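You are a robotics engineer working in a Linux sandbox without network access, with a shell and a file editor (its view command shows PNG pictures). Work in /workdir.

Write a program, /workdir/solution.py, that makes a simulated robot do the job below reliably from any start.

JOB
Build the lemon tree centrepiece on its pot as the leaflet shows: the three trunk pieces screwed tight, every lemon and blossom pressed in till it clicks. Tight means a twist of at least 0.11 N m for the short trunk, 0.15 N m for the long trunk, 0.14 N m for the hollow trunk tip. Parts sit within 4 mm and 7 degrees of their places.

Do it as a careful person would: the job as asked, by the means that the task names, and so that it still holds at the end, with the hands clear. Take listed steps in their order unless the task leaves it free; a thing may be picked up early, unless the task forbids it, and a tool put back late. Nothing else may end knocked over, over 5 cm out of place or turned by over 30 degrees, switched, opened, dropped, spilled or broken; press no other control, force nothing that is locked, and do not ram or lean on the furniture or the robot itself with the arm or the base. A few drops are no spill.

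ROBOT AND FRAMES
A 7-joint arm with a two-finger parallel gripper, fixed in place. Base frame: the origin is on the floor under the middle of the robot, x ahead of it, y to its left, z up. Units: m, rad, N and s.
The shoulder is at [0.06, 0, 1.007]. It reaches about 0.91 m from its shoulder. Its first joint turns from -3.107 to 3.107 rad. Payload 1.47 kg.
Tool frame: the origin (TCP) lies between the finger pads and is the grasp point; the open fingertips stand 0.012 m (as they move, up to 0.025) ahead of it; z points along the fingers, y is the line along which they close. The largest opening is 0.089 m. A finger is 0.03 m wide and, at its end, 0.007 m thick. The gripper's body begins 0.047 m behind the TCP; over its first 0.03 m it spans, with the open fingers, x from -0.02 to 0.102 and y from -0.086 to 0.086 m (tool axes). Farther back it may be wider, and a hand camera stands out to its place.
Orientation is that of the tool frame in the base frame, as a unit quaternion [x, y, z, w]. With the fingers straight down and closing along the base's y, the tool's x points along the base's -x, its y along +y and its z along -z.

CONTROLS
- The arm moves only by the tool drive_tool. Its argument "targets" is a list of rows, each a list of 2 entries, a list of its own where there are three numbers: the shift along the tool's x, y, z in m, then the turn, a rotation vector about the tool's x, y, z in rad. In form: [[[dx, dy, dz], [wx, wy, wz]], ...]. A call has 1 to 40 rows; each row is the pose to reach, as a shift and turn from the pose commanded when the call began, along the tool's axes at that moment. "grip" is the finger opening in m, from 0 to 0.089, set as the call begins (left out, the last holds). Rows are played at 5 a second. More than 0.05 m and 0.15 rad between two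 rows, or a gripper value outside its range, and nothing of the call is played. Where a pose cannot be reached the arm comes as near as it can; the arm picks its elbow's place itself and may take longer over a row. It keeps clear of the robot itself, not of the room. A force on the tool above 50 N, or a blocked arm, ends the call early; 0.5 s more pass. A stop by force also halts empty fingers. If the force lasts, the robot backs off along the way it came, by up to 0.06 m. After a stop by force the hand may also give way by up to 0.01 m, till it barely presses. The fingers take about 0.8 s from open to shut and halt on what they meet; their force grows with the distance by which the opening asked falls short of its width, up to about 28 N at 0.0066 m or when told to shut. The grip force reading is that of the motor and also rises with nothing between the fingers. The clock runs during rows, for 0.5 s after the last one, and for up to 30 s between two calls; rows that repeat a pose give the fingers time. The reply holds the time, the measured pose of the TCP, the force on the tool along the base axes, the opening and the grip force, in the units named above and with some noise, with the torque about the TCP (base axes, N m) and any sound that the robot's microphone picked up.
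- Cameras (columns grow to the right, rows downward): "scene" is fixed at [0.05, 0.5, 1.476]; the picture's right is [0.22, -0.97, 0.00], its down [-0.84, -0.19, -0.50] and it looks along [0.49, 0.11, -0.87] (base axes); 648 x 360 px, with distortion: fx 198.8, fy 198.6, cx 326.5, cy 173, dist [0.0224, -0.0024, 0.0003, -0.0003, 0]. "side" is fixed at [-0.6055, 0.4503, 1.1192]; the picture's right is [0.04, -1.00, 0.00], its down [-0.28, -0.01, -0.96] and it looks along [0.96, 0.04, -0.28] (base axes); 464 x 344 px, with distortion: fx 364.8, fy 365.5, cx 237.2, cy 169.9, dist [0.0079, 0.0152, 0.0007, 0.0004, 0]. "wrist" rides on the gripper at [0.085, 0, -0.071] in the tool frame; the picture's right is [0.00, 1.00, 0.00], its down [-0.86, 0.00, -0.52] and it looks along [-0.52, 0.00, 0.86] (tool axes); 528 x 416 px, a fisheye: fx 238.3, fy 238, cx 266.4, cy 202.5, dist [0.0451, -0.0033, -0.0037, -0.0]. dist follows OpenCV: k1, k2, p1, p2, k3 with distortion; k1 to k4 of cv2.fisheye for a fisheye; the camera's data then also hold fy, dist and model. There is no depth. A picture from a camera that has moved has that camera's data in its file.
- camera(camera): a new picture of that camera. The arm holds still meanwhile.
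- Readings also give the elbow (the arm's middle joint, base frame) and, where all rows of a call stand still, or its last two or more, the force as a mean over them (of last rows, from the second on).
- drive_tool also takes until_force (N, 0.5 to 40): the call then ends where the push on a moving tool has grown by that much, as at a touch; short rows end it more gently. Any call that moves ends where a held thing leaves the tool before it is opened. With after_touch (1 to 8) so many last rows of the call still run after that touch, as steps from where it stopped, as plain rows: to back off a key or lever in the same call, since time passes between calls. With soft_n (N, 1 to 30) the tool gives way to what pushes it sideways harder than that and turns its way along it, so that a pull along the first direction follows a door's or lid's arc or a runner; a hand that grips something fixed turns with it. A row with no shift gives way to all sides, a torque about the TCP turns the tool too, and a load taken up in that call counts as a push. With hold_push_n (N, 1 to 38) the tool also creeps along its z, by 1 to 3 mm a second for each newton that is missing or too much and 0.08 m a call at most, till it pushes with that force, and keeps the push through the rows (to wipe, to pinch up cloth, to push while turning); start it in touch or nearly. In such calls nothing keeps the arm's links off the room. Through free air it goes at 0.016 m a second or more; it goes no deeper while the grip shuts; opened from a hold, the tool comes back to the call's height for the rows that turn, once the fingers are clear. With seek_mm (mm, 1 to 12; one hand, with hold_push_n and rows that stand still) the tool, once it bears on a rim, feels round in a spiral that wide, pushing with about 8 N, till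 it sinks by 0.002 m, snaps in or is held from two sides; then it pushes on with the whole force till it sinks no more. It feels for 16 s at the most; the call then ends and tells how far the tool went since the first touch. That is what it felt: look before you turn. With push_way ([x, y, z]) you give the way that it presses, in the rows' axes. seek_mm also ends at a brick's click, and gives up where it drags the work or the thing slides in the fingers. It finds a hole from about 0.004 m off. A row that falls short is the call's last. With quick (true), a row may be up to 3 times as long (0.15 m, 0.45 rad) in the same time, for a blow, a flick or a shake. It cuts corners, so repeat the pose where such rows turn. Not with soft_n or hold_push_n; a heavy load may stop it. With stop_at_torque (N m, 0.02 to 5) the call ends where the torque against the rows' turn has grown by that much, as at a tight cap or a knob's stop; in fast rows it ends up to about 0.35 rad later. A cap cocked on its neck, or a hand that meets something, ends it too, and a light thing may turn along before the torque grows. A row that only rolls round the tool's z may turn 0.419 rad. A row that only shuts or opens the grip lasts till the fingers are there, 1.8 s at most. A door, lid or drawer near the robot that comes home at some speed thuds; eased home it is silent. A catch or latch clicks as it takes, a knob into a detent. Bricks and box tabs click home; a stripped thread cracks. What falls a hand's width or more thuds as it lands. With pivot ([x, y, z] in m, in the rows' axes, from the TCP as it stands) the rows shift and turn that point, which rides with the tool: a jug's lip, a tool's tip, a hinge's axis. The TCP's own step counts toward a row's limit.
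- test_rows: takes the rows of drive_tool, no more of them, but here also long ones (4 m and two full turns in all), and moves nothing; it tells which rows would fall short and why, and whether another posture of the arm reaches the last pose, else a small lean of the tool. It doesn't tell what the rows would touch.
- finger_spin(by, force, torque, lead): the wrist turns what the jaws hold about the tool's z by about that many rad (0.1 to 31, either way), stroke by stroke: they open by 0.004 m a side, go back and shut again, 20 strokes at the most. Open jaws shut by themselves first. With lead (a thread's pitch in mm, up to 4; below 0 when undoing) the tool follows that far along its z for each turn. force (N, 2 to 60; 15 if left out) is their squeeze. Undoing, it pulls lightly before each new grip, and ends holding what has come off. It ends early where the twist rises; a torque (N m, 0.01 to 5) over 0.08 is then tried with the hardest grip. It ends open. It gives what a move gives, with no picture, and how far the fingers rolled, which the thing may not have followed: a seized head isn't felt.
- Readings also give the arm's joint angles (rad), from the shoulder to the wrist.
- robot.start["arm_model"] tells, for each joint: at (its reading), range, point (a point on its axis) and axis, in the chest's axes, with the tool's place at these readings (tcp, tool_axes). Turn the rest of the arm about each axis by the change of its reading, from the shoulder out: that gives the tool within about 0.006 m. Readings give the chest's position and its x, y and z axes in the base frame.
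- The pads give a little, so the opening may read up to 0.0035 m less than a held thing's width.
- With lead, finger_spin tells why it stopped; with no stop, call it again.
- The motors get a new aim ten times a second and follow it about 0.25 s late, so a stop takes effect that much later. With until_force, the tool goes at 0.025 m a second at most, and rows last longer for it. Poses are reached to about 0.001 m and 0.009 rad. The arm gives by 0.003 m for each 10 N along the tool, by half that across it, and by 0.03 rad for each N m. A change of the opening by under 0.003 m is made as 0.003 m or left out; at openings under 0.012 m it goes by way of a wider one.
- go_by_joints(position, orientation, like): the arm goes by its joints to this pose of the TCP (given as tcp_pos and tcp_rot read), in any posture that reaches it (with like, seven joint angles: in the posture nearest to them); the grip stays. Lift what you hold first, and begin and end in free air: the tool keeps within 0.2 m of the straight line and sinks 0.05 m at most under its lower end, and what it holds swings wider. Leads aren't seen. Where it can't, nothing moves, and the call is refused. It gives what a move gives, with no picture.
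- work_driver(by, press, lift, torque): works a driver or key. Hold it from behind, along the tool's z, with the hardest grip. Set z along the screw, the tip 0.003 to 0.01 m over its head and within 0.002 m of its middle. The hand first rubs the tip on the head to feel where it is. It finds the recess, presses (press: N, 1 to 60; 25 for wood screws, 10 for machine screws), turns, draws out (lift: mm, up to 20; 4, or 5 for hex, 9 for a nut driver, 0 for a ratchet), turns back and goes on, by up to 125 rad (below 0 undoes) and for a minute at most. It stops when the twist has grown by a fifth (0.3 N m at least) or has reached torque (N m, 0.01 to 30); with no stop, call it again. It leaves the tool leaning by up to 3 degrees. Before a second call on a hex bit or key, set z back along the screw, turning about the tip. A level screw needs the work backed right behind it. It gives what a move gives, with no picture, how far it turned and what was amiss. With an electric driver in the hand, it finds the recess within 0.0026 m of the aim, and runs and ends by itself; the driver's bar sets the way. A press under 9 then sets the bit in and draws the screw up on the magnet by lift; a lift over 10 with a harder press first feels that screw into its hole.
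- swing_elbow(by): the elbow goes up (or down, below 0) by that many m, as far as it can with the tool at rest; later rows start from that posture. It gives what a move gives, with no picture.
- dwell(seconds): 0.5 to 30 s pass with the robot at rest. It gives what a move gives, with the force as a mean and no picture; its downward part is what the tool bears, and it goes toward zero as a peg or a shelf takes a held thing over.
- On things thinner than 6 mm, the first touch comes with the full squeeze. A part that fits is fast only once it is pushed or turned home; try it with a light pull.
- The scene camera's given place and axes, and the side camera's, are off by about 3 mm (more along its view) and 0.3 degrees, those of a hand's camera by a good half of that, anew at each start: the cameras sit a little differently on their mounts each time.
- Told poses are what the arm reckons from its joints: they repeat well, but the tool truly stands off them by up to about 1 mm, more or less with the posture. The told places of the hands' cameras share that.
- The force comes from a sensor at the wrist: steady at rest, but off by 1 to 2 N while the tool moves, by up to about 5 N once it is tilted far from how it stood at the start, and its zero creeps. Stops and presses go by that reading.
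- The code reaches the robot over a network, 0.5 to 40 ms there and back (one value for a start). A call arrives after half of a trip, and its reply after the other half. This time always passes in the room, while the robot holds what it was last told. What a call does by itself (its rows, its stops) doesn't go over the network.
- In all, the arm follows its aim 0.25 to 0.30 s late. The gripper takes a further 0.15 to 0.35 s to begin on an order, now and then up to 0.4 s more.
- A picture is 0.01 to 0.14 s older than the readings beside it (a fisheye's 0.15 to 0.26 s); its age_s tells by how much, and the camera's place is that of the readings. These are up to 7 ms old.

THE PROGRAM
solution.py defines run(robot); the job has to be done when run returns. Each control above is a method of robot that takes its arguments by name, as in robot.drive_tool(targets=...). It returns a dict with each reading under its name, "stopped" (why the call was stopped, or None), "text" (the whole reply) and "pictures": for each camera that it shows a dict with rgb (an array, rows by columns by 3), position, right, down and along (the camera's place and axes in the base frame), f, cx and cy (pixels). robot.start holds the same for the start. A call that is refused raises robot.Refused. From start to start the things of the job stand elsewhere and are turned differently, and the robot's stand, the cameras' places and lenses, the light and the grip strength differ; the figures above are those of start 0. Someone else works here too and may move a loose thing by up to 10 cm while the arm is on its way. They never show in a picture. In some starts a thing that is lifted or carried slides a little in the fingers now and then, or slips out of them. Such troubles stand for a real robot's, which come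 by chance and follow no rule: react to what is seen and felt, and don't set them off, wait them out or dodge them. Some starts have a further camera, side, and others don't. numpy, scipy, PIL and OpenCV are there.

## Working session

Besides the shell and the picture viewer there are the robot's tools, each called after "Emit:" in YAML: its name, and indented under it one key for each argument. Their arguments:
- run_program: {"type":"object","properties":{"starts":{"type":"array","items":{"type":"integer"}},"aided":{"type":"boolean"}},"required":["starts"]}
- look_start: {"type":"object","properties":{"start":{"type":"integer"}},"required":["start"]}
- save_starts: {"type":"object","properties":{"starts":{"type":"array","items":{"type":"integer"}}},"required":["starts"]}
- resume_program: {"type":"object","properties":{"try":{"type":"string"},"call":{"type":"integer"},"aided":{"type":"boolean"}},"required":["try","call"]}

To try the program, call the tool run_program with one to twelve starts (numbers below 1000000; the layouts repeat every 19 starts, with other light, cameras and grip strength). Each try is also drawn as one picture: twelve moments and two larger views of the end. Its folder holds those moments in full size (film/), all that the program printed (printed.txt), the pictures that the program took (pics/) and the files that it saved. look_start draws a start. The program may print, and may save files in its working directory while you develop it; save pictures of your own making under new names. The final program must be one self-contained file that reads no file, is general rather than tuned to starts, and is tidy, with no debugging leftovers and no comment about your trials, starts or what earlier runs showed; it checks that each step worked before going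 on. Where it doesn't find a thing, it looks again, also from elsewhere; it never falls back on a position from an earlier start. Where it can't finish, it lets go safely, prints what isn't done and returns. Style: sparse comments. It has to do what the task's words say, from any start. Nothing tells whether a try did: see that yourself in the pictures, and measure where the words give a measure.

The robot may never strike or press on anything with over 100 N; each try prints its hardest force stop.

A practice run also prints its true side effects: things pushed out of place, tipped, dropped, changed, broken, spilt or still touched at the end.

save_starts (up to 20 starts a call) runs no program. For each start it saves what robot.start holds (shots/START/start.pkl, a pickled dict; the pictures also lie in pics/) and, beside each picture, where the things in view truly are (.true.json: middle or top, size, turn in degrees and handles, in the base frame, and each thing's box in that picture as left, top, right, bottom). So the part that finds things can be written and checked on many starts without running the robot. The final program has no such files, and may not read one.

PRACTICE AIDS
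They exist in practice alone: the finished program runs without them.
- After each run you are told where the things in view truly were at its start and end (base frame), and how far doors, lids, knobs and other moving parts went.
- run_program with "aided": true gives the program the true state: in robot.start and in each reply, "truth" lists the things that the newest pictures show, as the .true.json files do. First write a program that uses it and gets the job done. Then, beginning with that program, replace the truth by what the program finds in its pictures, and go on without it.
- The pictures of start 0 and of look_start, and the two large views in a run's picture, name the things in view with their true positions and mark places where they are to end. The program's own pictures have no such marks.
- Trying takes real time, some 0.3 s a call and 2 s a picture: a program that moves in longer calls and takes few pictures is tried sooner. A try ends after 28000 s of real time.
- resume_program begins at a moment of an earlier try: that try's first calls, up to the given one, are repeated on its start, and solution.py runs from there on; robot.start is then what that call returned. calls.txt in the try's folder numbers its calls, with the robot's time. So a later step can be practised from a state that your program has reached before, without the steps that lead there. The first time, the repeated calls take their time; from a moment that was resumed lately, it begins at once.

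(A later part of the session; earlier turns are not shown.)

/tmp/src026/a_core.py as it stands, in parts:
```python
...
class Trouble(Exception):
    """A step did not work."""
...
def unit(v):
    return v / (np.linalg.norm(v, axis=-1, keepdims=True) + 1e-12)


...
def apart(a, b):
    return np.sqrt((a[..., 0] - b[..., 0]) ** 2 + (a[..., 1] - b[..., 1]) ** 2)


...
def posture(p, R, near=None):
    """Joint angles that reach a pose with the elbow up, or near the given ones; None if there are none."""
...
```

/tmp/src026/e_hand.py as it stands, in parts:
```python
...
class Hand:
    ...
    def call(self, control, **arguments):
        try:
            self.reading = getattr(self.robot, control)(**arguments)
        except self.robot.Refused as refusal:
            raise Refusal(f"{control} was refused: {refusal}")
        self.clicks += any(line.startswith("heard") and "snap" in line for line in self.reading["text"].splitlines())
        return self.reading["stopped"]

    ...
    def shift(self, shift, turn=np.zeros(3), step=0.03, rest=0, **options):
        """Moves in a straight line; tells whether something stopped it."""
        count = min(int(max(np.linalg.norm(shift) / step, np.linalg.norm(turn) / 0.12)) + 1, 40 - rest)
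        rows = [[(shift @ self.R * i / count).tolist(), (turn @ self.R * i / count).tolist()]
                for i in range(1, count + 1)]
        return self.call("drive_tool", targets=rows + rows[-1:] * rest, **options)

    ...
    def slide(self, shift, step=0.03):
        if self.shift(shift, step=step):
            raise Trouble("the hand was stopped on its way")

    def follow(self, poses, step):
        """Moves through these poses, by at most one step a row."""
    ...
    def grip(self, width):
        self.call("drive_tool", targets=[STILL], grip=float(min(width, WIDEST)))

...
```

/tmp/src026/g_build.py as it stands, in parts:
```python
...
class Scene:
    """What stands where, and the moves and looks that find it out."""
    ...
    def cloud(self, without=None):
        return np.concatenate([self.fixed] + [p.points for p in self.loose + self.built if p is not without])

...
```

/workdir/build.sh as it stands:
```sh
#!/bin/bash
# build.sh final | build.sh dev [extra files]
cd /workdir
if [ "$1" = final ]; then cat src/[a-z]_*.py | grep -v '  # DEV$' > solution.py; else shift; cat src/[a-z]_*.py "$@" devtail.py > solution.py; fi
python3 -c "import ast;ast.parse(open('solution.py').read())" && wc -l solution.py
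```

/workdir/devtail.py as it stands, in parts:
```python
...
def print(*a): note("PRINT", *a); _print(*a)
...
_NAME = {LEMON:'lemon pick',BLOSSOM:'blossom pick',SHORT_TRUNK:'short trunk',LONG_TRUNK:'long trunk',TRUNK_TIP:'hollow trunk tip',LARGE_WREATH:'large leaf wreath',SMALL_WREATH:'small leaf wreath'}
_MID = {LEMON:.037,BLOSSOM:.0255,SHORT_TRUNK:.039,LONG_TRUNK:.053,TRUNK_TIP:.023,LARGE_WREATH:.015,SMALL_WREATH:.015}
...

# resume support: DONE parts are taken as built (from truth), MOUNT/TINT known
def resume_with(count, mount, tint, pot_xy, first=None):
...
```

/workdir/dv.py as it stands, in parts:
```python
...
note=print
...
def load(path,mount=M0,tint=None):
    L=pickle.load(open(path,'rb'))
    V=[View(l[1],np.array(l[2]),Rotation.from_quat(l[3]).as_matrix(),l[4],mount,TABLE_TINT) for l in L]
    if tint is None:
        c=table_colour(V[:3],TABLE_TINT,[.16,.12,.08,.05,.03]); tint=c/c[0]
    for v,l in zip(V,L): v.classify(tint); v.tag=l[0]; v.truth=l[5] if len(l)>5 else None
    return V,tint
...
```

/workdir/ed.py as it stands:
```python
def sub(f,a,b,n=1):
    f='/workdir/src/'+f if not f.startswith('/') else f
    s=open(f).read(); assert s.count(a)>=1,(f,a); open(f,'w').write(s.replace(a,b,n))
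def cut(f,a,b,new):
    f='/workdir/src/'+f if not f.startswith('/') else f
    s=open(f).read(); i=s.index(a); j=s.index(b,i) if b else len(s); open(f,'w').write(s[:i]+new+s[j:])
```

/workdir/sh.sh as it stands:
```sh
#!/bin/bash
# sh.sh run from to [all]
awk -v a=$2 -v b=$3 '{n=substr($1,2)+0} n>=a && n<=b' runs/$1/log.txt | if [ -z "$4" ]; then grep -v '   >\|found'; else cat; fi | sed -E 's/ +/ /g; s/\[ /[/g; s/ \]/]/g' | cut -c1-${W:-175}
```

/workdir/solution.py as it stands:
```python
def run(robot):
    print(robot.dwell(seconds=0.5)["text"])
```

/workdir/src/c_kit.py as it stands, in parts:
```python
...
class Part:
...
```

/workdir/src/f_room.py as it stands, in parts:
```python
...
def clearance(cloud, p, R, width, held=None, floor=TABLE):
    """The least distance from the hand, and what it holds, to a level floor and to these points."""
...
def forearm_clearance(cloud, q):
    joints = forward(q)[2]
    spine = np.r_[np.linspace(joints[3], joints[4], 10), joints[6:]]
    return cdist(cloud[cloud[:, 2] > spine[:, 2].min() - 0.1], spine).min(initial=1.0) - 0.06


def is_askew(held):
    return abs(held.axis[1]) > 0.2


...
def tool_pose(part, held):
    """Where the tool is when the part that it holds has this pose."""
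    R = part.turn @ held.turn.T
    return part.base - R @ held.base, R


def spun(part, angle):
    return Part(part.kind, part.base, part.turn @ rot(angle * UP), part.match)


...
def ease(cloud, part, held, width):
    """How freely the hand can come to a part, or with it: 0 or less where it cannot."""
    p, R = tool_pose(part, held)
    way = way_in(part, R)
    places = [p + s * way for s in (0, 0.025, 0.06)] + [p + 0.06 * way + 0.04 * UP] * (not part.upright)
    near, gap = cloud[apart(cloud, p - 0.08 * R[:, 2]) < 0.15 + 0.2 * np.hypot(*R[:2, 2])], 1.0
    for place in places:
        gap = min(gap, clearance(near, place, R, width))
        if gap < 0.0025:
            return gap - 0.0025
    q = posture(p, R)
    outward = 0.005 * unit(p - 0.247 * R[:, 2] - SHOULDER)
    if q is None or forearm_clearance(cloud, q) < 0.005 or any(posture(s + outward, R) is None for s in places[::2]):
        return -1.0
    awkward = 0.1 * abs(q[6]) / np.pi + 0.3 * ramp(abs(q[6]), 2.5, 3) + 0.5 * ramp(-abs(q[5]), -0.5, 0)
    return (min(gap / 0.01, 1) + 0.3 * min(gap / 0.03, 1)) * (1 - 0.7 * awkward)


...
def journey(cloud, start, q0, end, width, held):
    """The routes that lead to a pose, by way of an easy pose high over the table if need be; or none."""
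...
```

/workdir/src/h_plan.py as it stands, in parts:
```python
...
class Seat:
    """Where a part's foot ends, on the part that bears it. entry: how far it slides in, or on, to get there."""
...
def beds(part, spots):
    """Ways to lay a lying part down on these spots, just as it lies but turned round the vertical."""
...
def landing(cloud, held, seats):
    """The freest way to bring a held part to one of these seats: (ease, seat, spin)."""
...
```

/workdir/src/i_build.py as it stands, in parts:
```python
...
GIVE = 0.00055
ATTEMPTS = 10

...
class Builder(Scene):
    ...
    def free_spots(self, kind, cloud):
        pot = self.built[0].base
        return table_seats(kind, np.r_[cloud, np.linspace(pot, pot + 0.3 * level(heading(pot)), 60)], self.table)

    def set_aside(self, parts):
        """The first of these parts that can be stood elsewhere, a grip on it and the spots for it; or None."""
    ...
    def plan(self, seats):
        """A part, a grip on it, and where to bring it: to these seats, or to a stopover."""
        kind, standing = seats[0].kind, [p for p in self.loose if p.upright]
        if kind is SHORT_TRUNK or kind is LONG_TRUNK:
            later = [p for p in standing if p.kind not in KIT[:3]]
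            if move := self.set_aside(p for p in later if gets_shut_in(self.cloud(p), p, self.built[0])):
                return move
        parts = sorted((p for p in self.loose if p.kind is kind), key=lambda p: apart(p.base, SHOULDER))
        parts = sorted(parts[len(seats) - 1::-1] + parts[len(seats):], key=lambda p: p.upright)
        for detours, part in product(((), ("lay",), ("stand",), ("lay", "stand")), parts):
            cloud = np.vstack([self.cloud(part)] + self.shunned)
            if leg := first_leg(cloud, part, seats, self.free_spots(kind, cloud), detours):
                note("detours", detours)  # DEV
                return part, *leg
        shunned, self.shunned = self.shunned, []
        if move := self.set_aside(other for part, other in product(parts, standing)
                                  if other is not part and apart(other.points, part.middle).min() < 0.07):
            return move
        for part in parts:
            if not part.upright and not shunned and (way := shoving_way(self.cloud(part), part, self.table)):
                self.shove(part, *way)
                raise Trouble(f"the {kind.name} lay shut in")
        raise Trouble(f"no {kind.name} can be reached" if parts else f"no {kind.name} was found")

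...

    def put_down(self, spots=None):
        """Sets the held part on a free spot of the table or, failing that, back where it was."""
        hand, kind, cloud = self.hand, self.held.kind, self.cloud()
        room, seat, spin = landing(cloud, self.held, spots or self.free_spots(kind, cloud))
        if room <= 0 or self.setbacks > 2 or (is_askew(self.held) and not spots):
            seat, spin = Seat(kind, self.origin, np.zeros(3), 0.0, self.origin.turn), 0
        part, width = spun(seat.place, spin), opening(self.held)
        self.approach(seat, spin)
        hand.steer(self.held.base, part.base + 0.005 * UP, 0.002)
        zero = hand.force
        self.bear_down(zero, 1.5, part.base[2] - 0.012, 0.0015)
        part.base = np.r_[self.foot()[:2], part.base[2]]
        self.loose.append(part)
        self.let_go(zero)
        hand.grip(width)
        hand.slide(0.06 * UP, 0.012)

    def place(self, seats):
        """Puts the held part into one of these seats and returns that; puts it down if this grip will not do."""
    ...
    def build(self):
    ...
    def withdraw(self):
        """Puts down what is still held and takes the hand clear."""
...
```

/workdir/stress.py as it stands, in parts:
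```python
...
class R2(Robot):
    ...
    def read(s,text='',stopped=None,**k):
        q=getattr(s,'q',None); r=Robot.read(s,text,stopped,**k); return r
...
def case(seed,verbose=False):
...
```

```bash
cd /workdir && cat > /tmp/d32.py <<'EOF'
import sys,os; sys.path.insert(0,'/workdir'); os.environ['NEAR']='1'
import stress; from stress import *
import traceback
tv=Scene.travel; n=[0]
def travel(s,*poses):
    try: tv(s,*poses)
    except Trouble:
        n[0]+=1
        if n[0]<3:
            builtins.print([f.name for f in traceback.extract_stack()][-5:],'at',s.hand.p,s.hand.R[:,2],s.hand.R[:,0],s.hand.joints,'held',s.held and s.held.axis)
            for p,R in poses[:3]: builtins.print('  ',p,R[:,2],R[:,0],posture(p,R),clearance(s.cloud(),p,R,s.hand.width,s.held))
            builtins.print('  now',clearance(s.cloud(),s.hand.p,s.hand.R,s.hand.width,s.held),[posture(s.hand.p+z*UP,s.hand.R,s.hand.joints) for z in (.02,.05,.1,.15)])
        raise
Scene.travel=travel
case(int(sys.argv[1]))
EOF
python3 /tmp/d32.py 32 | cut -c1-400; python3 /tmp/d32.py 15 | cut -c1-400
```

```text
['mount', 'put_down', 'approach', 'approach', 'travel'] at [ 0.5703 -0.1293  0.8145] [ 0.4183 -0.1194 -0.9004] [-0.8659  0.2471 -0.435 ] [-0.2716  0.2685  0.      2.4072 -0.172   0.0161 -2.9639] held [ 0.7798  0.5    -0.3767]
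   [ 0.5393 -0.1205  0.7895] [ 0.4183 -0.1194 -0.9004] [-0.8659  0.2471 -0.435 ] None 0.014499999999999957
  now 0.03949992742157771 [None, None, None, None]
['place', 'put_down', 'approach', 'approach', 'travel'] at [ 0.5703 -0.1293  0.8545] [ 0.4183 -0.1194 -0.9004] [-0.8659  0.2471 -0.435 ] [-0.2716  0.2685  0.      2.4072 -0.172   0.0161 -2.9639] held [ 0.7798  0.5    -0.3767]
   [0.4503 0.2335 0.8144] [ 0.363  -0.2396 -0.9004] [-0.7515  0.4961 -0.435 ] [ 0.6642  0.165   0.      2.3773 -0.8084  0.6069 -1.2165] 0.0
   [0.4234 0.2513 0.8144] [ 0.363  -0.2396 -0.9004] [-0.7515  0.4961 -0.435 ] [ 0.7434  0.1432  0.      2.4007 -0.788   0.6377 -1.1611] 0.0
   [0.4234 0.2513 0.8444] [ 0.363  -0.2396 -0.9004] [-0.7515  0.4961 -0.435 ] [ 0.756   0.0676  0.      2.3963 -0.7158  0.7013 -1.2402] 0.0
  now 0.07949992742157774 [None, None, None, None]
32 32 k16 FAIL there is no free way leafy r0.44 rel1.4 gap0.003 tree0.094 az-0.8 tan0.8 9s ["('lay',)"] ['0.75'] ['there is no free way', 'short@[-0.3  0.3  0.   2.4 -0.2  0.  -3. ]', 'there is no free way', 'short@[-0.3  0.3  0.   2.4 -0.2  0.  -3. ]', 'there is no free way', 'short@[-0.3  0.3  0.   2.4 -0.2  0.  -3. ]']
['fill', 'fake', 'mount', 'pick', 'travel'] at [ 0.2393 -0.3351  1.05  ] [ 0. -0. -1.] [-0.2471  0.969  -0.    ] [-1.0795 -0.3363  0.      2.141   0.      1.3369 -2.9   ] held None
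   [ 0.4322 -0.1086  0.8748] [ 0.2985  0.2778 -0.9131] [-0.68    0.7332  0.0007] None 0.012497097628616156
   [ 0.4006 -0.0916  0.8748] [ 0.2985  0.2778 -0.9131] [-0.68    0.7332  0.0007] None 0.018991810788420146
   [ 0.373  -0.0767  0.8748] [ 0.2985  0.2778 -0.9131] [-0.68    0.7332  0.0007] None 0.0323178387648997
  now 0.2897664652458831 [array([-1.0795, -0.3352,  0.    ,  2.0829,  0.    ,  1.3938, -2.9   ]), array([-1.0795, -0.3263,  0.    ,  1.9895,  0.    ,  1.4784, -2.9   ]), array([-1.0795, -0.2927,  0.    ,  1.8142,  0.    ,  1.62  , -2.9   ]), array([-1.0795, -0.2339,  0.    ,  1.6085,  0.    ,  1.7669, -2.9   ])]
15 21 k16 ok leafy r0.34 rel-0.7 gap0.041 tree0.135 az0.5 tan1.3 5s [] ['1.57', '-1.57'] ['there is no free way']
```

```bash
cd /workdir && cat > /tmp/e6.py <<'EOF'
import sys; sys.path.insert(0,'/workdir')
from ed import *
cut('i_build.py','    def put_down(','        part, width = spun','''    def put_down(self, spots=()):
        """Sets the held part on one of these spots, on a free one, or back where it was; a setback passes one over."""
        hand, kind, cloud, origin = self.hand, self.held.kind, self.cloud(), self.origin
        free = self.free_spots(kind, cloud)
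        choices = [spots, [] if is_askew(self.held) else free, [] if origin.upright else beds(origin, free)]
        landings = [way[1:] for way in (landing(cloud, self.held, seats) for seats in choices) if way[0] > 0]
        landings.append((Seat(kind, origin, np.zeros(3), 0.0, origin.turn), 0))
        seat, spin = landings[max(self.setbacks - 2, 0) % len(landings)]
''')
sub('f_room.py','''    if q is None or forearm_clearance(cloud, q) < 0.005 or any(posture(s + outward, R) is None for s in places[::2]):
        return -1.0
''','''    if q is None or abs(q[5]) < 0.2 or forearm_clearance(cloud, q) < 0.005:
        return -1.0
    if any(posture(place + outward, R) is None for place in places[::2]):
        return -1.0
''')
EOF
python3 /tmp/e6.py; export OMP_NUM_THREADS=1 OPENBLAS_NUM_THREADS=1; (NEAR=1 python3 stress.py 32 130 > /tmp/s1.txt 2>&1 &) ; NEAR=0 timeout 575 python3 stress.py 200 330 > /tmp/s2.txt 2>&1; wc -l /tmp/s[12].txt; cat /tmp/s1.txt /tmp/s2.txt | grep -v "\[\]$" | cut -c1-230
```

```text
   65 /tmp/s1.txt
  120 /tmp/s2.txt
  185 total
32 32 k16 ok leafy r0.44 rel1.4 gap0.003 tree0.094 az-0.8 tan0.8 11s ["('lay',)"] ['0.75', '0.75'] ['short@[ 0.   0.2  0.   2.3  3.   0.2 -2.6]']
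34 39 k2 FAIL no long trunk can be reached LEFT long  r0.49 rel-1.2 gap0.015 tree0.105 az0.6 tan1.2 38s [] ['0.15'] ['no long trunk can be rea', 'no long trunk can be rea', 'no long trunk can be rea', 'no long trunk can be rea', '
36 42 k7 FAIL no blossom can be reached LEFT bloss r0.48 rel1.5 gap0.006 tree0.086 az0.1 tan1.4 53s [] ['0.30', '0.30'] ['no blossom can be reache', 'no blossom can be reache', 'no blossom can be reache', 'no blossom can be reache
39 46 k16 ok leafy r0.57 rel-3.1 gap0.015 tree0.103 az-1.4 tan1.5 5s [] ['1.35'] ['SHOVE', 'the leafy lemon lay shut']
42 49 k2 ok long  r0.66 rel-2.1 gap0.011 tree0.137 az-2.3 tan0.4 24s ["('lay',)"] ['0.75', '0.75'] ['no long trunk can be rea']
47 32 k2 ok long  r0.52 rel0.0 gap0.006 tree0.106 az-1.7 tan1.2 18s [] ['0.30', '-1.35'] ['no long trunk can be rea', 'SHOVE', 'the long trunk lay shut ']
49 39 k0 ok short r0.55 rel3.0 gap0.048 tree0.126 az1.3 tan1.4 9s ["('lay',)"] ['-1.05', '-1.05'] ['short@[ 0.9  0.2  0.   2.2  1.7 -0.  -2.6]']
55 47 k16 ok leafy r0.54 rel0.2 gap0.011 tree0.134 az-1.5 tan1.2 4s [] ['-1.35'] ['SHOVE', 'the leafy lemon lay shut']
57 49 k2 FAIL no long trunk can be reached LEFT long  r0.48 rel-0.7 gap0.018 tree0.092 az0.6 tan1.5 41s [] ['0.15'] ['no long trunk can be rea', 'no long trunk can be rea', 'no long trunk can be rea', 'no long trunk can be rea', '
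66 42 k16 ok leafy r0.52 rel-0.2 gap0.013 tree0.101 az1.1 tan1.5 4s [] ['-1.35'] ['SHOVE', 'the leafy lemon lay shut', 'short@[ 0.   0.2  0.   2.  -0.1  0.2  0.1]']
71 48 k16 ok leafy r0.42 rel-1.0 gap0.018 tree0.107 az0.5 tan1.5 7s [] ['0.75'] ['SHOVE', 'the leafy lemon lay shut']
79 39 k2 ok long  r0.45 rel0.4 gap0.012 tree0.146 az-0.5 tan1.1 18s ["('lay',)"] ['1.05', '1.05'] ['short@[ 0.9  0.2  0.   2.6  2.8  0.4 -3. ]']
85 47 k13 ok lemon r0.44 rel2.0 gap0.002 tree0.090 az-0.1 tan1.0 9s ["('lay',)"] ['0.75', '0.75'] ['short@[ 1.1  0.2  0.   2.7  0.5 -0.2  2.9]']
94 39 k0 ok short r0.49 rel-2.2 gap0.003 tree0.082 az-0.3 tan1.3 10s ["('lay',)"] ['1.20', '1.20'] ['short@[0.6 0.3 0.  2.1 0.1 0.2 0. ]', 'short@[ 1.  -0.1  0.   2.8  0.7 -0.2  0.3]']
210 21 k5 ok lemon r0.28 rel-2.5 gap0.090 tree0.172 az-0.1 tan0.9 3s [] ['-1.35'] ['short@[ 0.  -0.5  0.   3.   0.4  0.4  2.1]']
214 39 k0 ok short r0.70 rel-0.8 gap0.036 tree0.187 az2.2 tan0.1 7s ["('lay',)"] ['-1.05', '-1.05'] ['short@[ 0.9  0.2  0.   2.2  1.7 -0.  -2.6]']
225 21 k15 ok lemon r0.42 rel0.7 gap1.000 tree0.309 az-1.1 tan0.6 7s [] ['0.60', '-0.00'] ['there is no free way', 'short@[ 0.2 -0.6  0.   2.5 -0.6  0.8 -2.1]', 'there is no free way', 'short@[ 0.2 -0.6  0.   2.5 -0.6  0.8 -2.1]']
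235 47 k12 ok trunk r0.33 rel-0.2 gap1.000 tree0.218 az0.3 tan0.6 3s [] ['-1.35'] ['short@[ 1.  -0.2  0.   2.3  2.9  0.1 -2.9]']
248 44 k9 ok bloss r0.49 rel-1.4 gap0.006 tree0.092 az1.3 tan0.2 5s [] ['-0.75', '0.30'] ['short@[-0.5  0.3  0.   2.3 -0.   0.   0.2]', 'short@[-0.5  0.3  0.   2.4 -0.5 -0.4  0.3]']
269 73 k16 FAIL no leafy lemon can be reached LEFT leafy r0.90 rel-1.6 gap1.000 tree0.550 az-1.9 tan0.9 10s [] [] ['no leafy lemon can be re', 'no leafy lemon can be re', 'no leafy lemon can be re', 'no leafy lemon can be re', 'no
287 32 k16 FAIL no leafy lemon can be reached LEFT leafy r0.91 rel-2.8 gap1.000 tree0.540 az-2.1 tan0.1 14s [] [] ['no leafy lemon can be re', 'no leafy lemon can be re', 'no leafy lemon can be re', 'no leafy lemon can be re', 'no
```

```bash
cd /workdir && pkill -f stress.py; cat > /tmp/e7.py <<'EOF'
import sys; sys.path.insert(0,'/workdir')
from ed import *
sub('i_build.py','''        if move := self.set_aside(other for part, other in product(parts, standing)
                                  if other is not part and apart(other.points, part.middle).min() < 0.07):
            return move
''','''        if move := self.set_aside(other for reach, part, other in product((0.07, 0.14), parts, standing)
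                                  if other is not part and apart(other.points, part.middle).min() < reach):
            return move
''')
sub('i_build.py','ATTEMPTS = 10','ATTEMPTS = 14')
cut('/workdir/devtail.py','# resume support',None,'''# resume support: parts are taken as built from the truth; MOUNT/TINT known
def resume_with(mount, tint, pot_xy, seen, first=None):
    global _run
    def go(robot):
        robot.start["pictures"] = robot.camera(camera="wrist")["pictures"]
        b = Builder(robot); b.hand.mount = np.array(mount); b.hand.tint = np.array(tint)
        c = np.r_[pot_xy, TABLE]; stack = [Part(POT, c)]
        for kind in [SHORT_TRUNK, LARGE_WREATH, LONG_TRUNK, LEMON, BLOSSOM, SMALL_WREATH, TRUNK_TIP, LEMON]:
            low = sum(p.kind is LEMON for p in stack) == 0
            for name, centre, yaw in seen:
                if name == _NAME[kind] and (kind is not LEMON or (centre[2] < .92) == low):
                    stack.append(Part(kind, np.array(centre) - _MID[kind] * UP, rot(np.radians(yaw) * UP), fast=True))
        b.built = list(stack); todo = stack[1:]
        b.find_pot = lambda: None; b.calibrate_on = lambda pot: None
        mount0 = b.mount
        def fake(seats):
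            if todo:
                p = todo.pop(0); seats.remove(min(seats, key=lambda s: apart(s.place.base, p.base))); return p
            return mount0(seats)
        b.mount = fake
        if first: first(b)
        try: b.build(); b.withdraw(); print("built")
        except Trouble as t: print("Not done:", t)
    _run = go
''')
EOF
python3 /tmp/e7.py; cat mkres.py; cat x_chaos.py; cat x_drop.py | head -40
```

```text
import sys,pickle,glob
d=glob.glob('runs/*'+sys.argv[1])[-1]; m=pickle.load(open(d+'/meta.pkl','rb'))[-1]
print("resume_with(%s, %s, %s, (%s)%s)"%(sys.argv[2],m[4].round(6).tolist(),[float(x) for x in m[5]],sys.argv[3],", first" if len(sys.argv)>4 else ""))


# dev: topples a few parts first, and goes on past a lemon or blossom that fails
_survey, _mount = Builder.survey, Builder.mount
def _chaos_survey(b):
    first = b.table is None
    _survey(b)
    rng = np.random.default_rng(int(b.hand.robot.start["pictures"]["wrist"]["rgb"].sum()))
    if not first or rng.random() > CHAOS: return
    hand = b.hand
    for kind in (BLOSSOM, LEMON, [BLOSSOM, LEAFY_LEMON, LEMON][rng.integers(3)]):
        try:
            parts = [p for p in b.loose if p.kind is kind]; part = parts[rng.integers(len(parts))]
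            cloud = b.cloud(part); held = best_grip(cloud, part, table_seats(kind, cloud, b.table))
            if held is None: continue
            note("CHAOS", kind.name, part.base)
            b.pick(part, held, False)
            way = unit((np.r_[b.table.mean(0), 0] - hand.p) * [1, 1, 0] + rng.normal(size=3) * [.1, .1, 0])
            hand.shift(-.015 * UP, turn=.25 * np.cross(UP, way), step=.01)
            hand.grip(kind.width + .03); b.held = None
            hand.call("dwell", seconds=2.); hand.slide(.06 * UP)
        except Trouble as t:
            print("Setback", t); b.held = None; hand.grip(.08); hand.slide(.05 * UP)
    note("CHAOS over"); _survey(b)
def _chaos_mount(b, seats):
    try: return _mount(b, seats)
    except Trouble as t:
        if seats[0].kind in TRUNKS + WREATHS: raise
        print("SKIPPED", seats.pop().kind.name, t)
        if b.held is not None: b.held = None; b.hand.grip(.08)
Builder.survey, Builder.mount = _chaos_survey, _chaos_mount
CHAOS = 0.6
ATTEMPTS = 6

def _exp(robot):
    b = Builder(robot); hand = b.hand
    b.calibrate_on(b.find_pot()); b.survey()
    rng = np.random.default_rng(int(b.built[0].base[0] * 1e6))
    for kind in (BLOSSOM, SHORT_TRUNK, BLOSSOM, LONG_TRUNK, TRUNK_TIP, LEAFY_LEMON, BLOSSOM, LEMON, SMALL_WREATH):
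        try:
            parts = [p for p in b.loose if p.kind is kind]; part = parts[rng.integers(len(parts))]
            cloud = b.cloud(part); seats = table_seats(kind, cloud, b.table)
            held = best_grip(cloud, part, seats)
            if held is None: continue
            b.pick(part, held, False)
            way = unit((np.r_[b.table.mean(0), 0] - hand.p) * [1, 1, 0] + rng.normal(size=3) * [.1, .1, 0])
            hand.slide(rng.uniform(0, .05) * UP + .001)
            hand.shift(.04 * way, step=.01, grip=float(kind.width + .02)); b.held = None
            hand.call("dwell", seconds=2.); hand.slide(.05 * UP)
        except Trouble as t:
            print("Setback", t); b.held = None; hand.grip(.08); hand.slide(.05 * UP)
    note("FINAL"); b.survey(True)
_run = _exp
```

```bash
cd /workdir && cat > mkres.py <<'EOF'
"""mkres.py run call [first]: the line that resumes a dev run at that call."""
import sys,pickle,glob,numpy as np
d=glob.glob('runs/*'+sys.argv[1])[-1]; M=pickle.load(open(d+'/meta.pkl','rb')); n=int(sys.argv[2]); m=M[-1]
seen=[]
import re
pot=np.array(re.search(r'mount .*\] \[(.*)\]',open(d+'/log.txt').read()).group(1).split(),float)
for k in [k for k in M if k[0]<=n+60][::-1]:
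    for t in k[6] or []:
        c=np.array(t['centre'])
        top={'lemon pick':(.881,.971),'blossom pick':(.87,),'short trunk':(.849,),'long trunk':(.925,),'hollow trunk tip':(.985,),'large leaf wreath':(.857,),'small leaf wreath':(.947,)}.get(t['name'],())
        if np.hypot(*(c-pot)[:2])<.08 and any(abs(c[2]-z)<.002 for z in top) and all(s[0]!=t['name'] or np.linalg.norm(c-s[1])>.02 for s in seen): seen.append((t['name'],t['centre'],t['yaw']))
if seen and not any(s[0]=='short trunk' for s in seen): seen.append(('short trunk',[*seen[0][1][:2],.849],0))
hub=[s for s in seen if s[0]=='large leaf wreath']
print("resume_with(%s, %s, %s, %s%s)"%(m[4].round(6).tolist(),[float(x) for x in m[5]],hub[0][1][:2] if hub else pot[:2].tolist(),seen,", first" if len(sys.argv)>3 else ""))
print(len(seen),file=sys.stderr)
EOF
./build.sh dev && python3 mkres.py 026_start75 1190 >> solution.py; tail -1 solution.py | cut -c1-300
```

```text
1802 solution.py
resume_with([0.086961, 0.001212, -0.065968, -0.428323, -0.427274, 1.526977], [1.0, 0.7938931584358215, 0.5285714268684387], [0.564, 0.01], [('large leaf wreath', [0.564, 0.01, 0.857], -91.0), ('small leaf wreath', [0.564, 0.01, 0.947], -91.0), ('short trunk', [0.564, 0.01, 0.849], 128.0), ('long tru
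15
```

Emit:
resume_program:
  try: "026_start75"
  call: 1190
  aided: true

```text
start 75: the program ran to its end; ended at 2990 s after 981 calls; force stops 0; side effects: none; picture: runs/028_start75/film.png
truly, at the start (base frame, m): large leaf wreath middle [0.683, -0.253, 0.755], turned -93.0 degrees; small leaf wreath middle [0.64, 0.164, 0.755], turned 3.0 degrees; short trunk middle [0.514, -0.135, 0.779], turned 114.0 degrees; long trunk middle [0.495, -0.299, 0.793], turned -96.0 degrees; hollow trunk tip middle [0.674, -0.03, 0.763], turned -130.0 degrees; lemon pick middle [0.582, 0.375, 0.777], turned -109.0 degrees; lemon pick middle [0.443, 0.006, 0.777], turned 89.0 degrees; lemon pick middle [0.447, -0.063, 0.777], turned 84.0 degrees; lemon pick middle [0.458, 0.508, 0.777], turned -168.0 degrees; lemon pick middle [0.345, 0.392, 0.777], turned 66.0 degrees; lemon pick middle [0.561, 0.293, 0.777], turned -146.0 degrees; lemon pick middle [0.434, 0.082, 0.777], turned 36.0 degrees; blossom pick middle [0.442, -0.137, 0.765], turned 100.0 degrees; blossom pick middle [0.471, -0.227, 0.765], turned -162.0 degrees; blossom pick middle [0.353, -0.206, 0.765], turned -120.0 degrees; blossom pick middle [0.454, -0.353, 0.765], turned 82.0 degrees
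truly, at the end (base frame, m): large leaf wreath middle [0.564, 0.01, 0.857], turned -91.0 degrees; small leaf wreath middle [0.564, 0.01, 0.947], turned -91.0 degrees; short trunk middle [0.564, 0.01, 0.849], turned 128.0 degrees; long trunk middle [0.564, 0.01, 0.925], turned 2.0 degrees; hollow trunk tip middle [0.564, 0.01, 0.985], turned -125.0 degrees; lemon pick middle [0.52, 0.011, 0.971], turned -57.0 degrees; lemon pick middle [0.587, 0.048, 0.971], turned 12.0 degrees; lemon pick middle [0.563, -0.053, 0.881], turned 143.0 degrees; lemon pick middle [0.585, -0.028, 0.971], turned 100.0 degrees; lemon pick middle [0.565, 0.073, 0.881], turned 123.0 degrees; lemon pick middle [0.627, 0.009, 0.881], turned -102.0 degrees; lemon pick middle [0.501, 0.011, 0.881], turned 20.0 degrees; blossom pick middle [0.515, 0.06, 0.87], turned 174.0 degrees; blossom pick middle [0.613, -0.04, 0.87], turned 92.0 degrees; blossom pick middle [0.514, -0.039, 0.87], turned -136.0 degrees; blossom pick middle [0.614, 0.059, 0.87], turned 36.0 degrees
Setback: the lemon does not go in
Setback: the lemon does not go in
built
```

```bash
cd /workdir; W=170 ./sh.sh 028_start75 0 2000 all | grep -v '  *> \| foot \|tree \|held False' | awk '/peck/{c++; if(c%6!=1) next} {print}' | head -90
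```

```text
#38 leaflet [0.784 0.245 0.74] -0.000161333221074169 0.61298454
#38 round 9 2 2 [('lemon', array([481.8, 72.7, 757.4]), np.float32(0.69))]
#38 found lemon [0.4818 0.0727 0.7574] 0.69 [0.9475 0.3101 0.0779]
#38 found leafy lemon [0.3489 0.198 0.7379] 0.62 
#38 plan lemon [0.6246 -0.2494 0.7574] score 0.11 tilt 1.35 entry 0.013
#38 detours ('lay',)
#44 measure lemon [0.8 -1.5 0.9] [-1.6 12.4 -16.7] 0.69 [0.4826 0.0712 0.7583] | true-me [0.1 1.9 1.2] tilt 85/86.2
#44 measure lemon [0.8 -1.5 0.9] [-1.6 12.4 -16.7] 0.69 [0.4826 0.0712 0.7583] | true-me [0.1 1.9 1.2] tilt 85/86.2
#49 measure lemon [-0.3 0.8 0.7] [-0.2 11.9 -9.] 0.76 [0.4824 0.072 0.7591] | true-me [0.2 1.4 0.9] tilt 85/86.9
#49 measure lemon [0.7 -1.2 0.6] [-18.8 11. -24.1] 0.79 [0.4825 0.0714 0.758] | true-me [0.2 1.9 1.7] tilt 85/86.5
#52 measure lemon [-0.4 -0.2 -1.5] [3.9 -5.6 2.9] 0.60 [0.4821 0.0712 0.7565] | true-me [0.6 2. 3.] tilt 85/86.1
#52 measure lemon [0.6 -1.1 0.5] [-14.1 34.9 -35.2] 0.71 [0.4824 0.0715 0.7579] | true-me [0.1 2.2 2.6] tilt 85/87.7
#60 held True [0.1 -2.3 1.4] [31. 1. -1.] 0.69 | true-me [-0.5 2.3 2.4] tilt 88/86.9
#65 held True [2.1 -0.4 -2.4] [-13.3 0.8 6.6] 0.74 | true-me [-0.9 -1.7 1.5] tilt 87/85.7
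#69 held True [0.3 0. -0.2] [-8.8 0. -5.5] 0.74 | true-me [-0.4 -2.3 2.] tilt 86/85.9
#115 round 9 2 2 [('lemon', array([623.6, -251.5, 755.6]), np.float32(0.66))]
#128 round 12 2 2 [('lemon', array([623.4, -251.4, 757.1]), np.float32(0.77))]
#128 found lemon [0.6234 -0.2514 0.7571] 0.77 [-0.5986 0.7967 0.0835]
#128 found leafy lemon [0.3485 0.1981 0.7387] 0.63 
#128 plan lemon [0.6234 -0.2514 0.7571] score 0.11 tilt 1.35 entry 0.013
#128 detours ()
#133 measure lemon [-0.2 0. 0.5] [-13.7 -5.9 -2.1] 0.85 [0.6232 -0.2513 0.7576] | true-me [0.9 -1.2 1.9] tilt 85/86.0
#133 measure lemon [-0.2 0. 0.5] [-13.7 -5.9 -2.1] 0.85 [0.6232 -0.2513 0.7576] | true-me [0.9 -1.2 1.9] tilt 85/86.0
#138 measure lemon [0.4 -0.4 1.6] [-19.7 -20.4 2.1] 0.80 [0.6236 -0.2517 0.7592] | true-me [0.6 -0.8 1.3] tilt 85/87.6
#138 measure lemon [-0.1 0. -0.4] [-9.3 0.6 -0.5] 0.84 [0.6233 -0.2513 0.7567] | true-me [0.8 -1.2 2.5] tilt 85/85.6
#142 measure lemon [0.2 -0.5 0.5] [-5.1 -13.9 1.6] 0.77 [0.6235 -0.2518 0.7572] | true-me [0.7 -0.7 2.4] tilt 85/86.3
#142 measure lemon [-0.2 0.1 -1.6] [8.2 0.6 -0.] 0.83 [0.6232 -0.2513 0.7555] | true-me [0.9 -1.1 3.2] tilt 85/84.8
#146 held True [-0. -0.5 -0.1] [2.7 0.6 -5.1] 0.62 | true-me [1.7 -1.1 3.8] tilt 85/84.8
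#151 held True [0. 0. -0.] [1. 0.1 1.9] 0.57 | true-me [-2.1 1.2 -1.1] tilt 0/0.3
#156 held True [0.1 0. 0.] [-0.7 -0.4 0.5] 0.58 | true-me [-2.5 0.7 -0.3] tilt 0/0.3
#159 held True [0.1 -0.1 -0.] [0.2 -0.3 -2.1] 0.35 | true-me [-2.1 0.9 -0.] tilt 0/0.2
#166 peck 0 [-0.1 0.6 0.4] [-0.38 -0.18 2.57]
#208 peck 6 [-1.3 -0.8 0.4] [-1.03 -0.1 3.55]
#250 peck 12 [-1.9 -2.3 0.4] [-1.05 -0.14 3.82]
#290 peck 18 [-0.9 3.8 0.1] [-0.87 0.03 3.81]
#326 PRINT Setback: the lemon does not go in
#333 held True [-0.1 -0. -0.2] [1. -0.4 -0.3] 0.57 | true-me [-2.2 0.6 -0.1] tilt 0/0.3
#338 held True [0. 0. -0.] [-0.6 -0.4 0.9] 0.53 | true-me [-2.3 0.3 -0.3] tilt 0/0.3
#341 held True [0.1 0. -0.] [-0.3 -0.5 0.2] 0.35 | true-me [-2.6 1. -0.1] tilt 0/0.3
#348 peck 0 [-0.7 0.6 0.3] [-1.18 -0.08 4.01]
#387 peck 6 [-1.5 -0.6 0.2] [-0.56 -0.11 2.65]
#427 peck 12 [-1.7 1.6 0.3] [-1.16 -0.09 3.86]
#466 peck 18 [2.7 2.1 0.1] [-0.68 -0.12 2.7]
#508 peck 24 [3.7 1.5 0.2] [-1.13 -0.14 3.92]
#549 peck 30 [0.1 -4.7 0.3] [-1.08 -0.02 3.72]
#591 peck 36 [-2.4 4.1 0.1] [0.35 0.31 2.25]
#631 peck 42 [-2.9 -4.3 1.6] [-1.07 -0.16 4.21]
#670 peck 48 [3.4 5.1 1.4] [-0.84 0.13 2.69]
#712 peck 54 [-3.5 -1.1 1.6] [-0.38 -0.21 2.38]
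#748 PRINT Setback: the lemon does not go in
#755 held True [2.9 0.1 -6.3] [2.3 11.4 -0.6] 0.80 | true-me [1.4 0.7 3.6] tilt 85/85.4
#759 held True [0.1 -0. -0.1] [0.4 0. -0.2] 0.79 | true-me [1.4 1.1 3.1] tilt 85/85.0
#806 round 9 2 2 [('lemon', array([676. , 328.9, 757.]), np.float32(0.62))]
#819 round 12 2 2 [('lemon', array([676.3, 328.4, 757.3]), np.float32(0.76))]
#819 found lemon [0.6763 0.3284 0.7573] 0.76 [-0.5256 -0.8458 0.0915]
#819 found leafy lemon [0.3485 0.1982 0.7376] 0.63 
#832 measure small wreath [-1.3 0.9 -0.8] [0. 0. 519.5] 0.49 [0.5627 0.0109 0.9312] | true-me [1.3 -0.9 0.8] tilt 0/0.0
#832 measure trunk tip [1. -0.8 -2.1] [-0. 0.1 -0.] 0.62 [0.5637 0.0101 0.9599] | true-me [0.3 -0.1 2.1] tilt 0/0.0
#832 plan lemon [0.6763 0.3284 0.7573] score 0.14 tilt 1.20 entry 0.013
#832 detours ()
#838 measure lemon [-0.2 0.4 -0.] [2.6 -2.6 3.6] 0.85 [0.676 0.3288 0.7573] | true-me [1.3 0.6 1.5] tilt 85/85.0
#838 measure lemon [-0.2 0.4 -0.] [2.6 -2.6 3.6] 0.85 [0.676 0.3288 0.7573] | true-me [1.3 0.6 1.5] tilt 85/85.0
#843 measure lemon [0.3 -0.1 0.7] [23.5 -13.9 -4.9] 0.77 [0.6764 0.3287 0.7579] | true-me [1.2 0.6 1.8] tilt 85/86.5
#843 measure lemon [-0.1 0.4 0.1] [18.1 -11.1 3.3] 0.82 [0.6761 0.3288 0.7574] | true-me [1.2 0.6 2.] tilt 85/86.0
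#846 measure lemon [0.6 0.1 0.3] [13.5 -6.5 -5.5] 0.86 [0.6768 0.3289 0.7577] | true-me [0.8 0.5 2.2] tilt 85/86.8
#846 measure lemon [0.3 0.2 -1.] [14.6 -1.8 -4.1] 0.84 [0.6766 0.3286 0.7563] | true-me [1. 0.7 2.8] tilt 85/85.5
#854 held True [-0. -0.6 -0.] [5.8 1.1 -6.6] 0.65 | true-me [1.2 0.6 3.1] tilt 85/85.3
#859 held True [-0.2 0.3 -0.2] [-4.2 -0.3 8.8] 0.55 | true-me [-2.5 1. -0.1] tilt 1/0.7
#864 held True [-0. -0.2 -0.] [0.7 0.2 -3.9] 0.48 | true-me [-1.7 1. -0.2] tilt 1/0.4
#867 held True [0. 0.2 -0.] [-2. 0. 3.7] 0.39 | true-me [-2.7 0.1 0.4] tilt 1/0.2
#873 peck 0 [-0.9 0.3 0.8] [-0.56 -0.12 1.98]
#903 down [2.2 -0.7 1.] 4.6899999999999995
#909 pressed [3.6 -0.4 -0.2] [-2.93 -0.18 19.86] 1
#915 plan leafy lemon [0.3485 0.1982 0.7376] score 1.48 tilt 0.15 entry 0.013
#915 detours ()
#920 measure leafy lemon [-1.1 -1.1 0.3] [0. 0. 0.] 0.44 [0.3475 0.1971 0.7379] 
#920 measure leafy lemon [-1.1 -1.1 0.3] [0. 0. 0.] 0.44 [0.3475 0.1971 0.7379] 
#925 measure leafy lemon [-0.6 0.7 -0.5] [0. 0. 0.] 0.66 [0.3469 0.1977 0.7373] 
#925 measure leafy lemon [-1.3 -0.7 0.4] [0. 0. 0.] 0.53 [0.3473 0.1975 0.7379] 
#931 measure leafy lemon [0.2 -0.1 0.4] [0. 0. 0.] 0.64 [0.3475 0.1974 0.7383] 
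#931 measure leafy lemon [-1.1 -0.8 0.7] [0. 0. 0.] 0.58 [0.3474 0.1974 0.7383] 
#939 held True [-0.8 -1.1 2.] [4.8 -10.6 -0.8] 0.62 
#943 held True [-0.6 -0.2 -0.3] [1.2 -1.6 1.3] 0.57 
#943 measure trunk tip [-0.4 0.3 0.1] [0. 0. 0.] 0.70 [0.5632 0.0104 0.96] | true-me [0.8 -0.4 2.] tilt 0/0.0
#947 held True [-0.2 -0.1 -0.] [1.9 -0.8 1.3] 0.47 
#947 measure trunk tip [0. 0. -0.1] [0. 0. -0.] 0.67 [0.5632 0.0104 0.9598] | true-me [0.8 -0.4 2.2] tilt 0/0.0
#950 held True [-0.1 0.6 0.] [-12.4 0.1 2.3] 0.44 
#965 down [-0.5 0.3 -0.3] 4.01
#971 pressed [0.3 -0.2 -1.6] [-1.39 0.16 19.78] 1
#981 PRINT built
```

```bash
cd /workdir && cat > x_chaos2.py <<'EOF'


# dev: lets some parts fall on their way to the tree, and goes on past a lemon or blossom that fails
_place, _mount, _done, _rng = Builder.place, Builder.mount, set(), []
def _chaos_place(b, seats):
    hand = b.hand
    if not _rng: _rng.append(np.random.default_rng(int(hand.robot.start["pictures"]["wrist"]["rgb"].sum())))
    rng, k = _rng[0], len(b.built)
    chance = {LEMON: .25, BLOSSOM: .25, TRUNK_TIP: .25, LEAFY_LEMON: .6}.get(b.held.kind, 0)
    if k not in _done and b.origin.upright and rng.random() < chance and len(_done) < 4:
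        room, seat, spin = landing(b.cloud(), b.held, seats)
        if room > 0:
            p, R = tool_pose(spun(seat.place, spin), b.held)
            routes = journey(b.cloud(), (hand.p, hand.R), hand.joints, (p + .06 * UP, R), hand.width, b.held)
            if len(routes) == 1:
                poses = routes[0][:-1]; d = rng.uniform(.13, .22)
                i = next((i for i, (p, _) in enumerate(poses) if apart(p, b.built[0].base) < d), len(poses) - 1)
                if i < len(poses) - 2:
                    _done.add(k); note("CHAOS", b.held.kind.name, poses[i][0] - b.built[0].base)
                    hand.slide(poses[0][0] - hand.p + 1e-4)
                    if i > 1: hand.follow(poses[1:i], .025)
                    hand.shift(unit(poses[i + 1][0] - hand.p) * min(.03, np.linalg.norm(poses[i + 2][0] - hand.p)), step=.006, grip=float(b.held.kind.width + .012))
                    hand.call("dwell", seconds=1.); hand.grip(0)
                    raise Trouble("CHAOS drop")
    return _place(b, seats)
def _chaos_mount(b, seats):
    try: return _mount(b, seats)
    except Trouble as t:
        if seats[0].kind in TRUNKS + WREATHS: raise
        print("SKIPPED", seats.pop().kind.name, t)
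        if b.held is not None: b.held = None; b.hand.grip(.08)
Builder.place, Builder.mount = _chaos_place, _chaos_mount
ATTEMPTS = 7
EOF
export OMP_NUM_THREADS=1; for r in 021_start43 026_start73; do python3 mock.py $r | cut -c1-250; done; ./build.sh dev x_chaos2.py && rm -rf /tmp/src029 && cp -r src /tmp/src029; python3 -m pyflakes solution.py 2>&1 | head -5
```

```text
021_start43 ok calls 622 looks 141 34s le1.49/0.15* sh1.31/-0.00 la1.38/0.00 lo1.52/-0.00 le1.48/-0.00 le1.40/0.15 le1.39/0.15 le1.17/0.15 bl0.65/0.30 bl0.64/0.30 bl0.52/0.30 bl1.51/0.15* bl0.49/0.30 sm1.37/0.00 tr1.18/-0.15 le1.43/0.15 le1.42/-0.00 
026_start73 ok calls 577 looks 129 23s sh1.34/-0.00 la1.38/-0.00 lo1.53/-0.00 le1.40/-0.00 le1.39/0.15 le1.33/0.15 le1.18/0.15 bl0.65/0.30 bl0.61/0.30 bl0.52/0.30 bl0.48/0.30 sm1.38/-0.00 tr1.01/0.30 le0.62/0.75 le0.39/-0.52 le1.30/-0.15 le0.83/0.60
1835 solution.py
python3.13: No module named pyflakes
```

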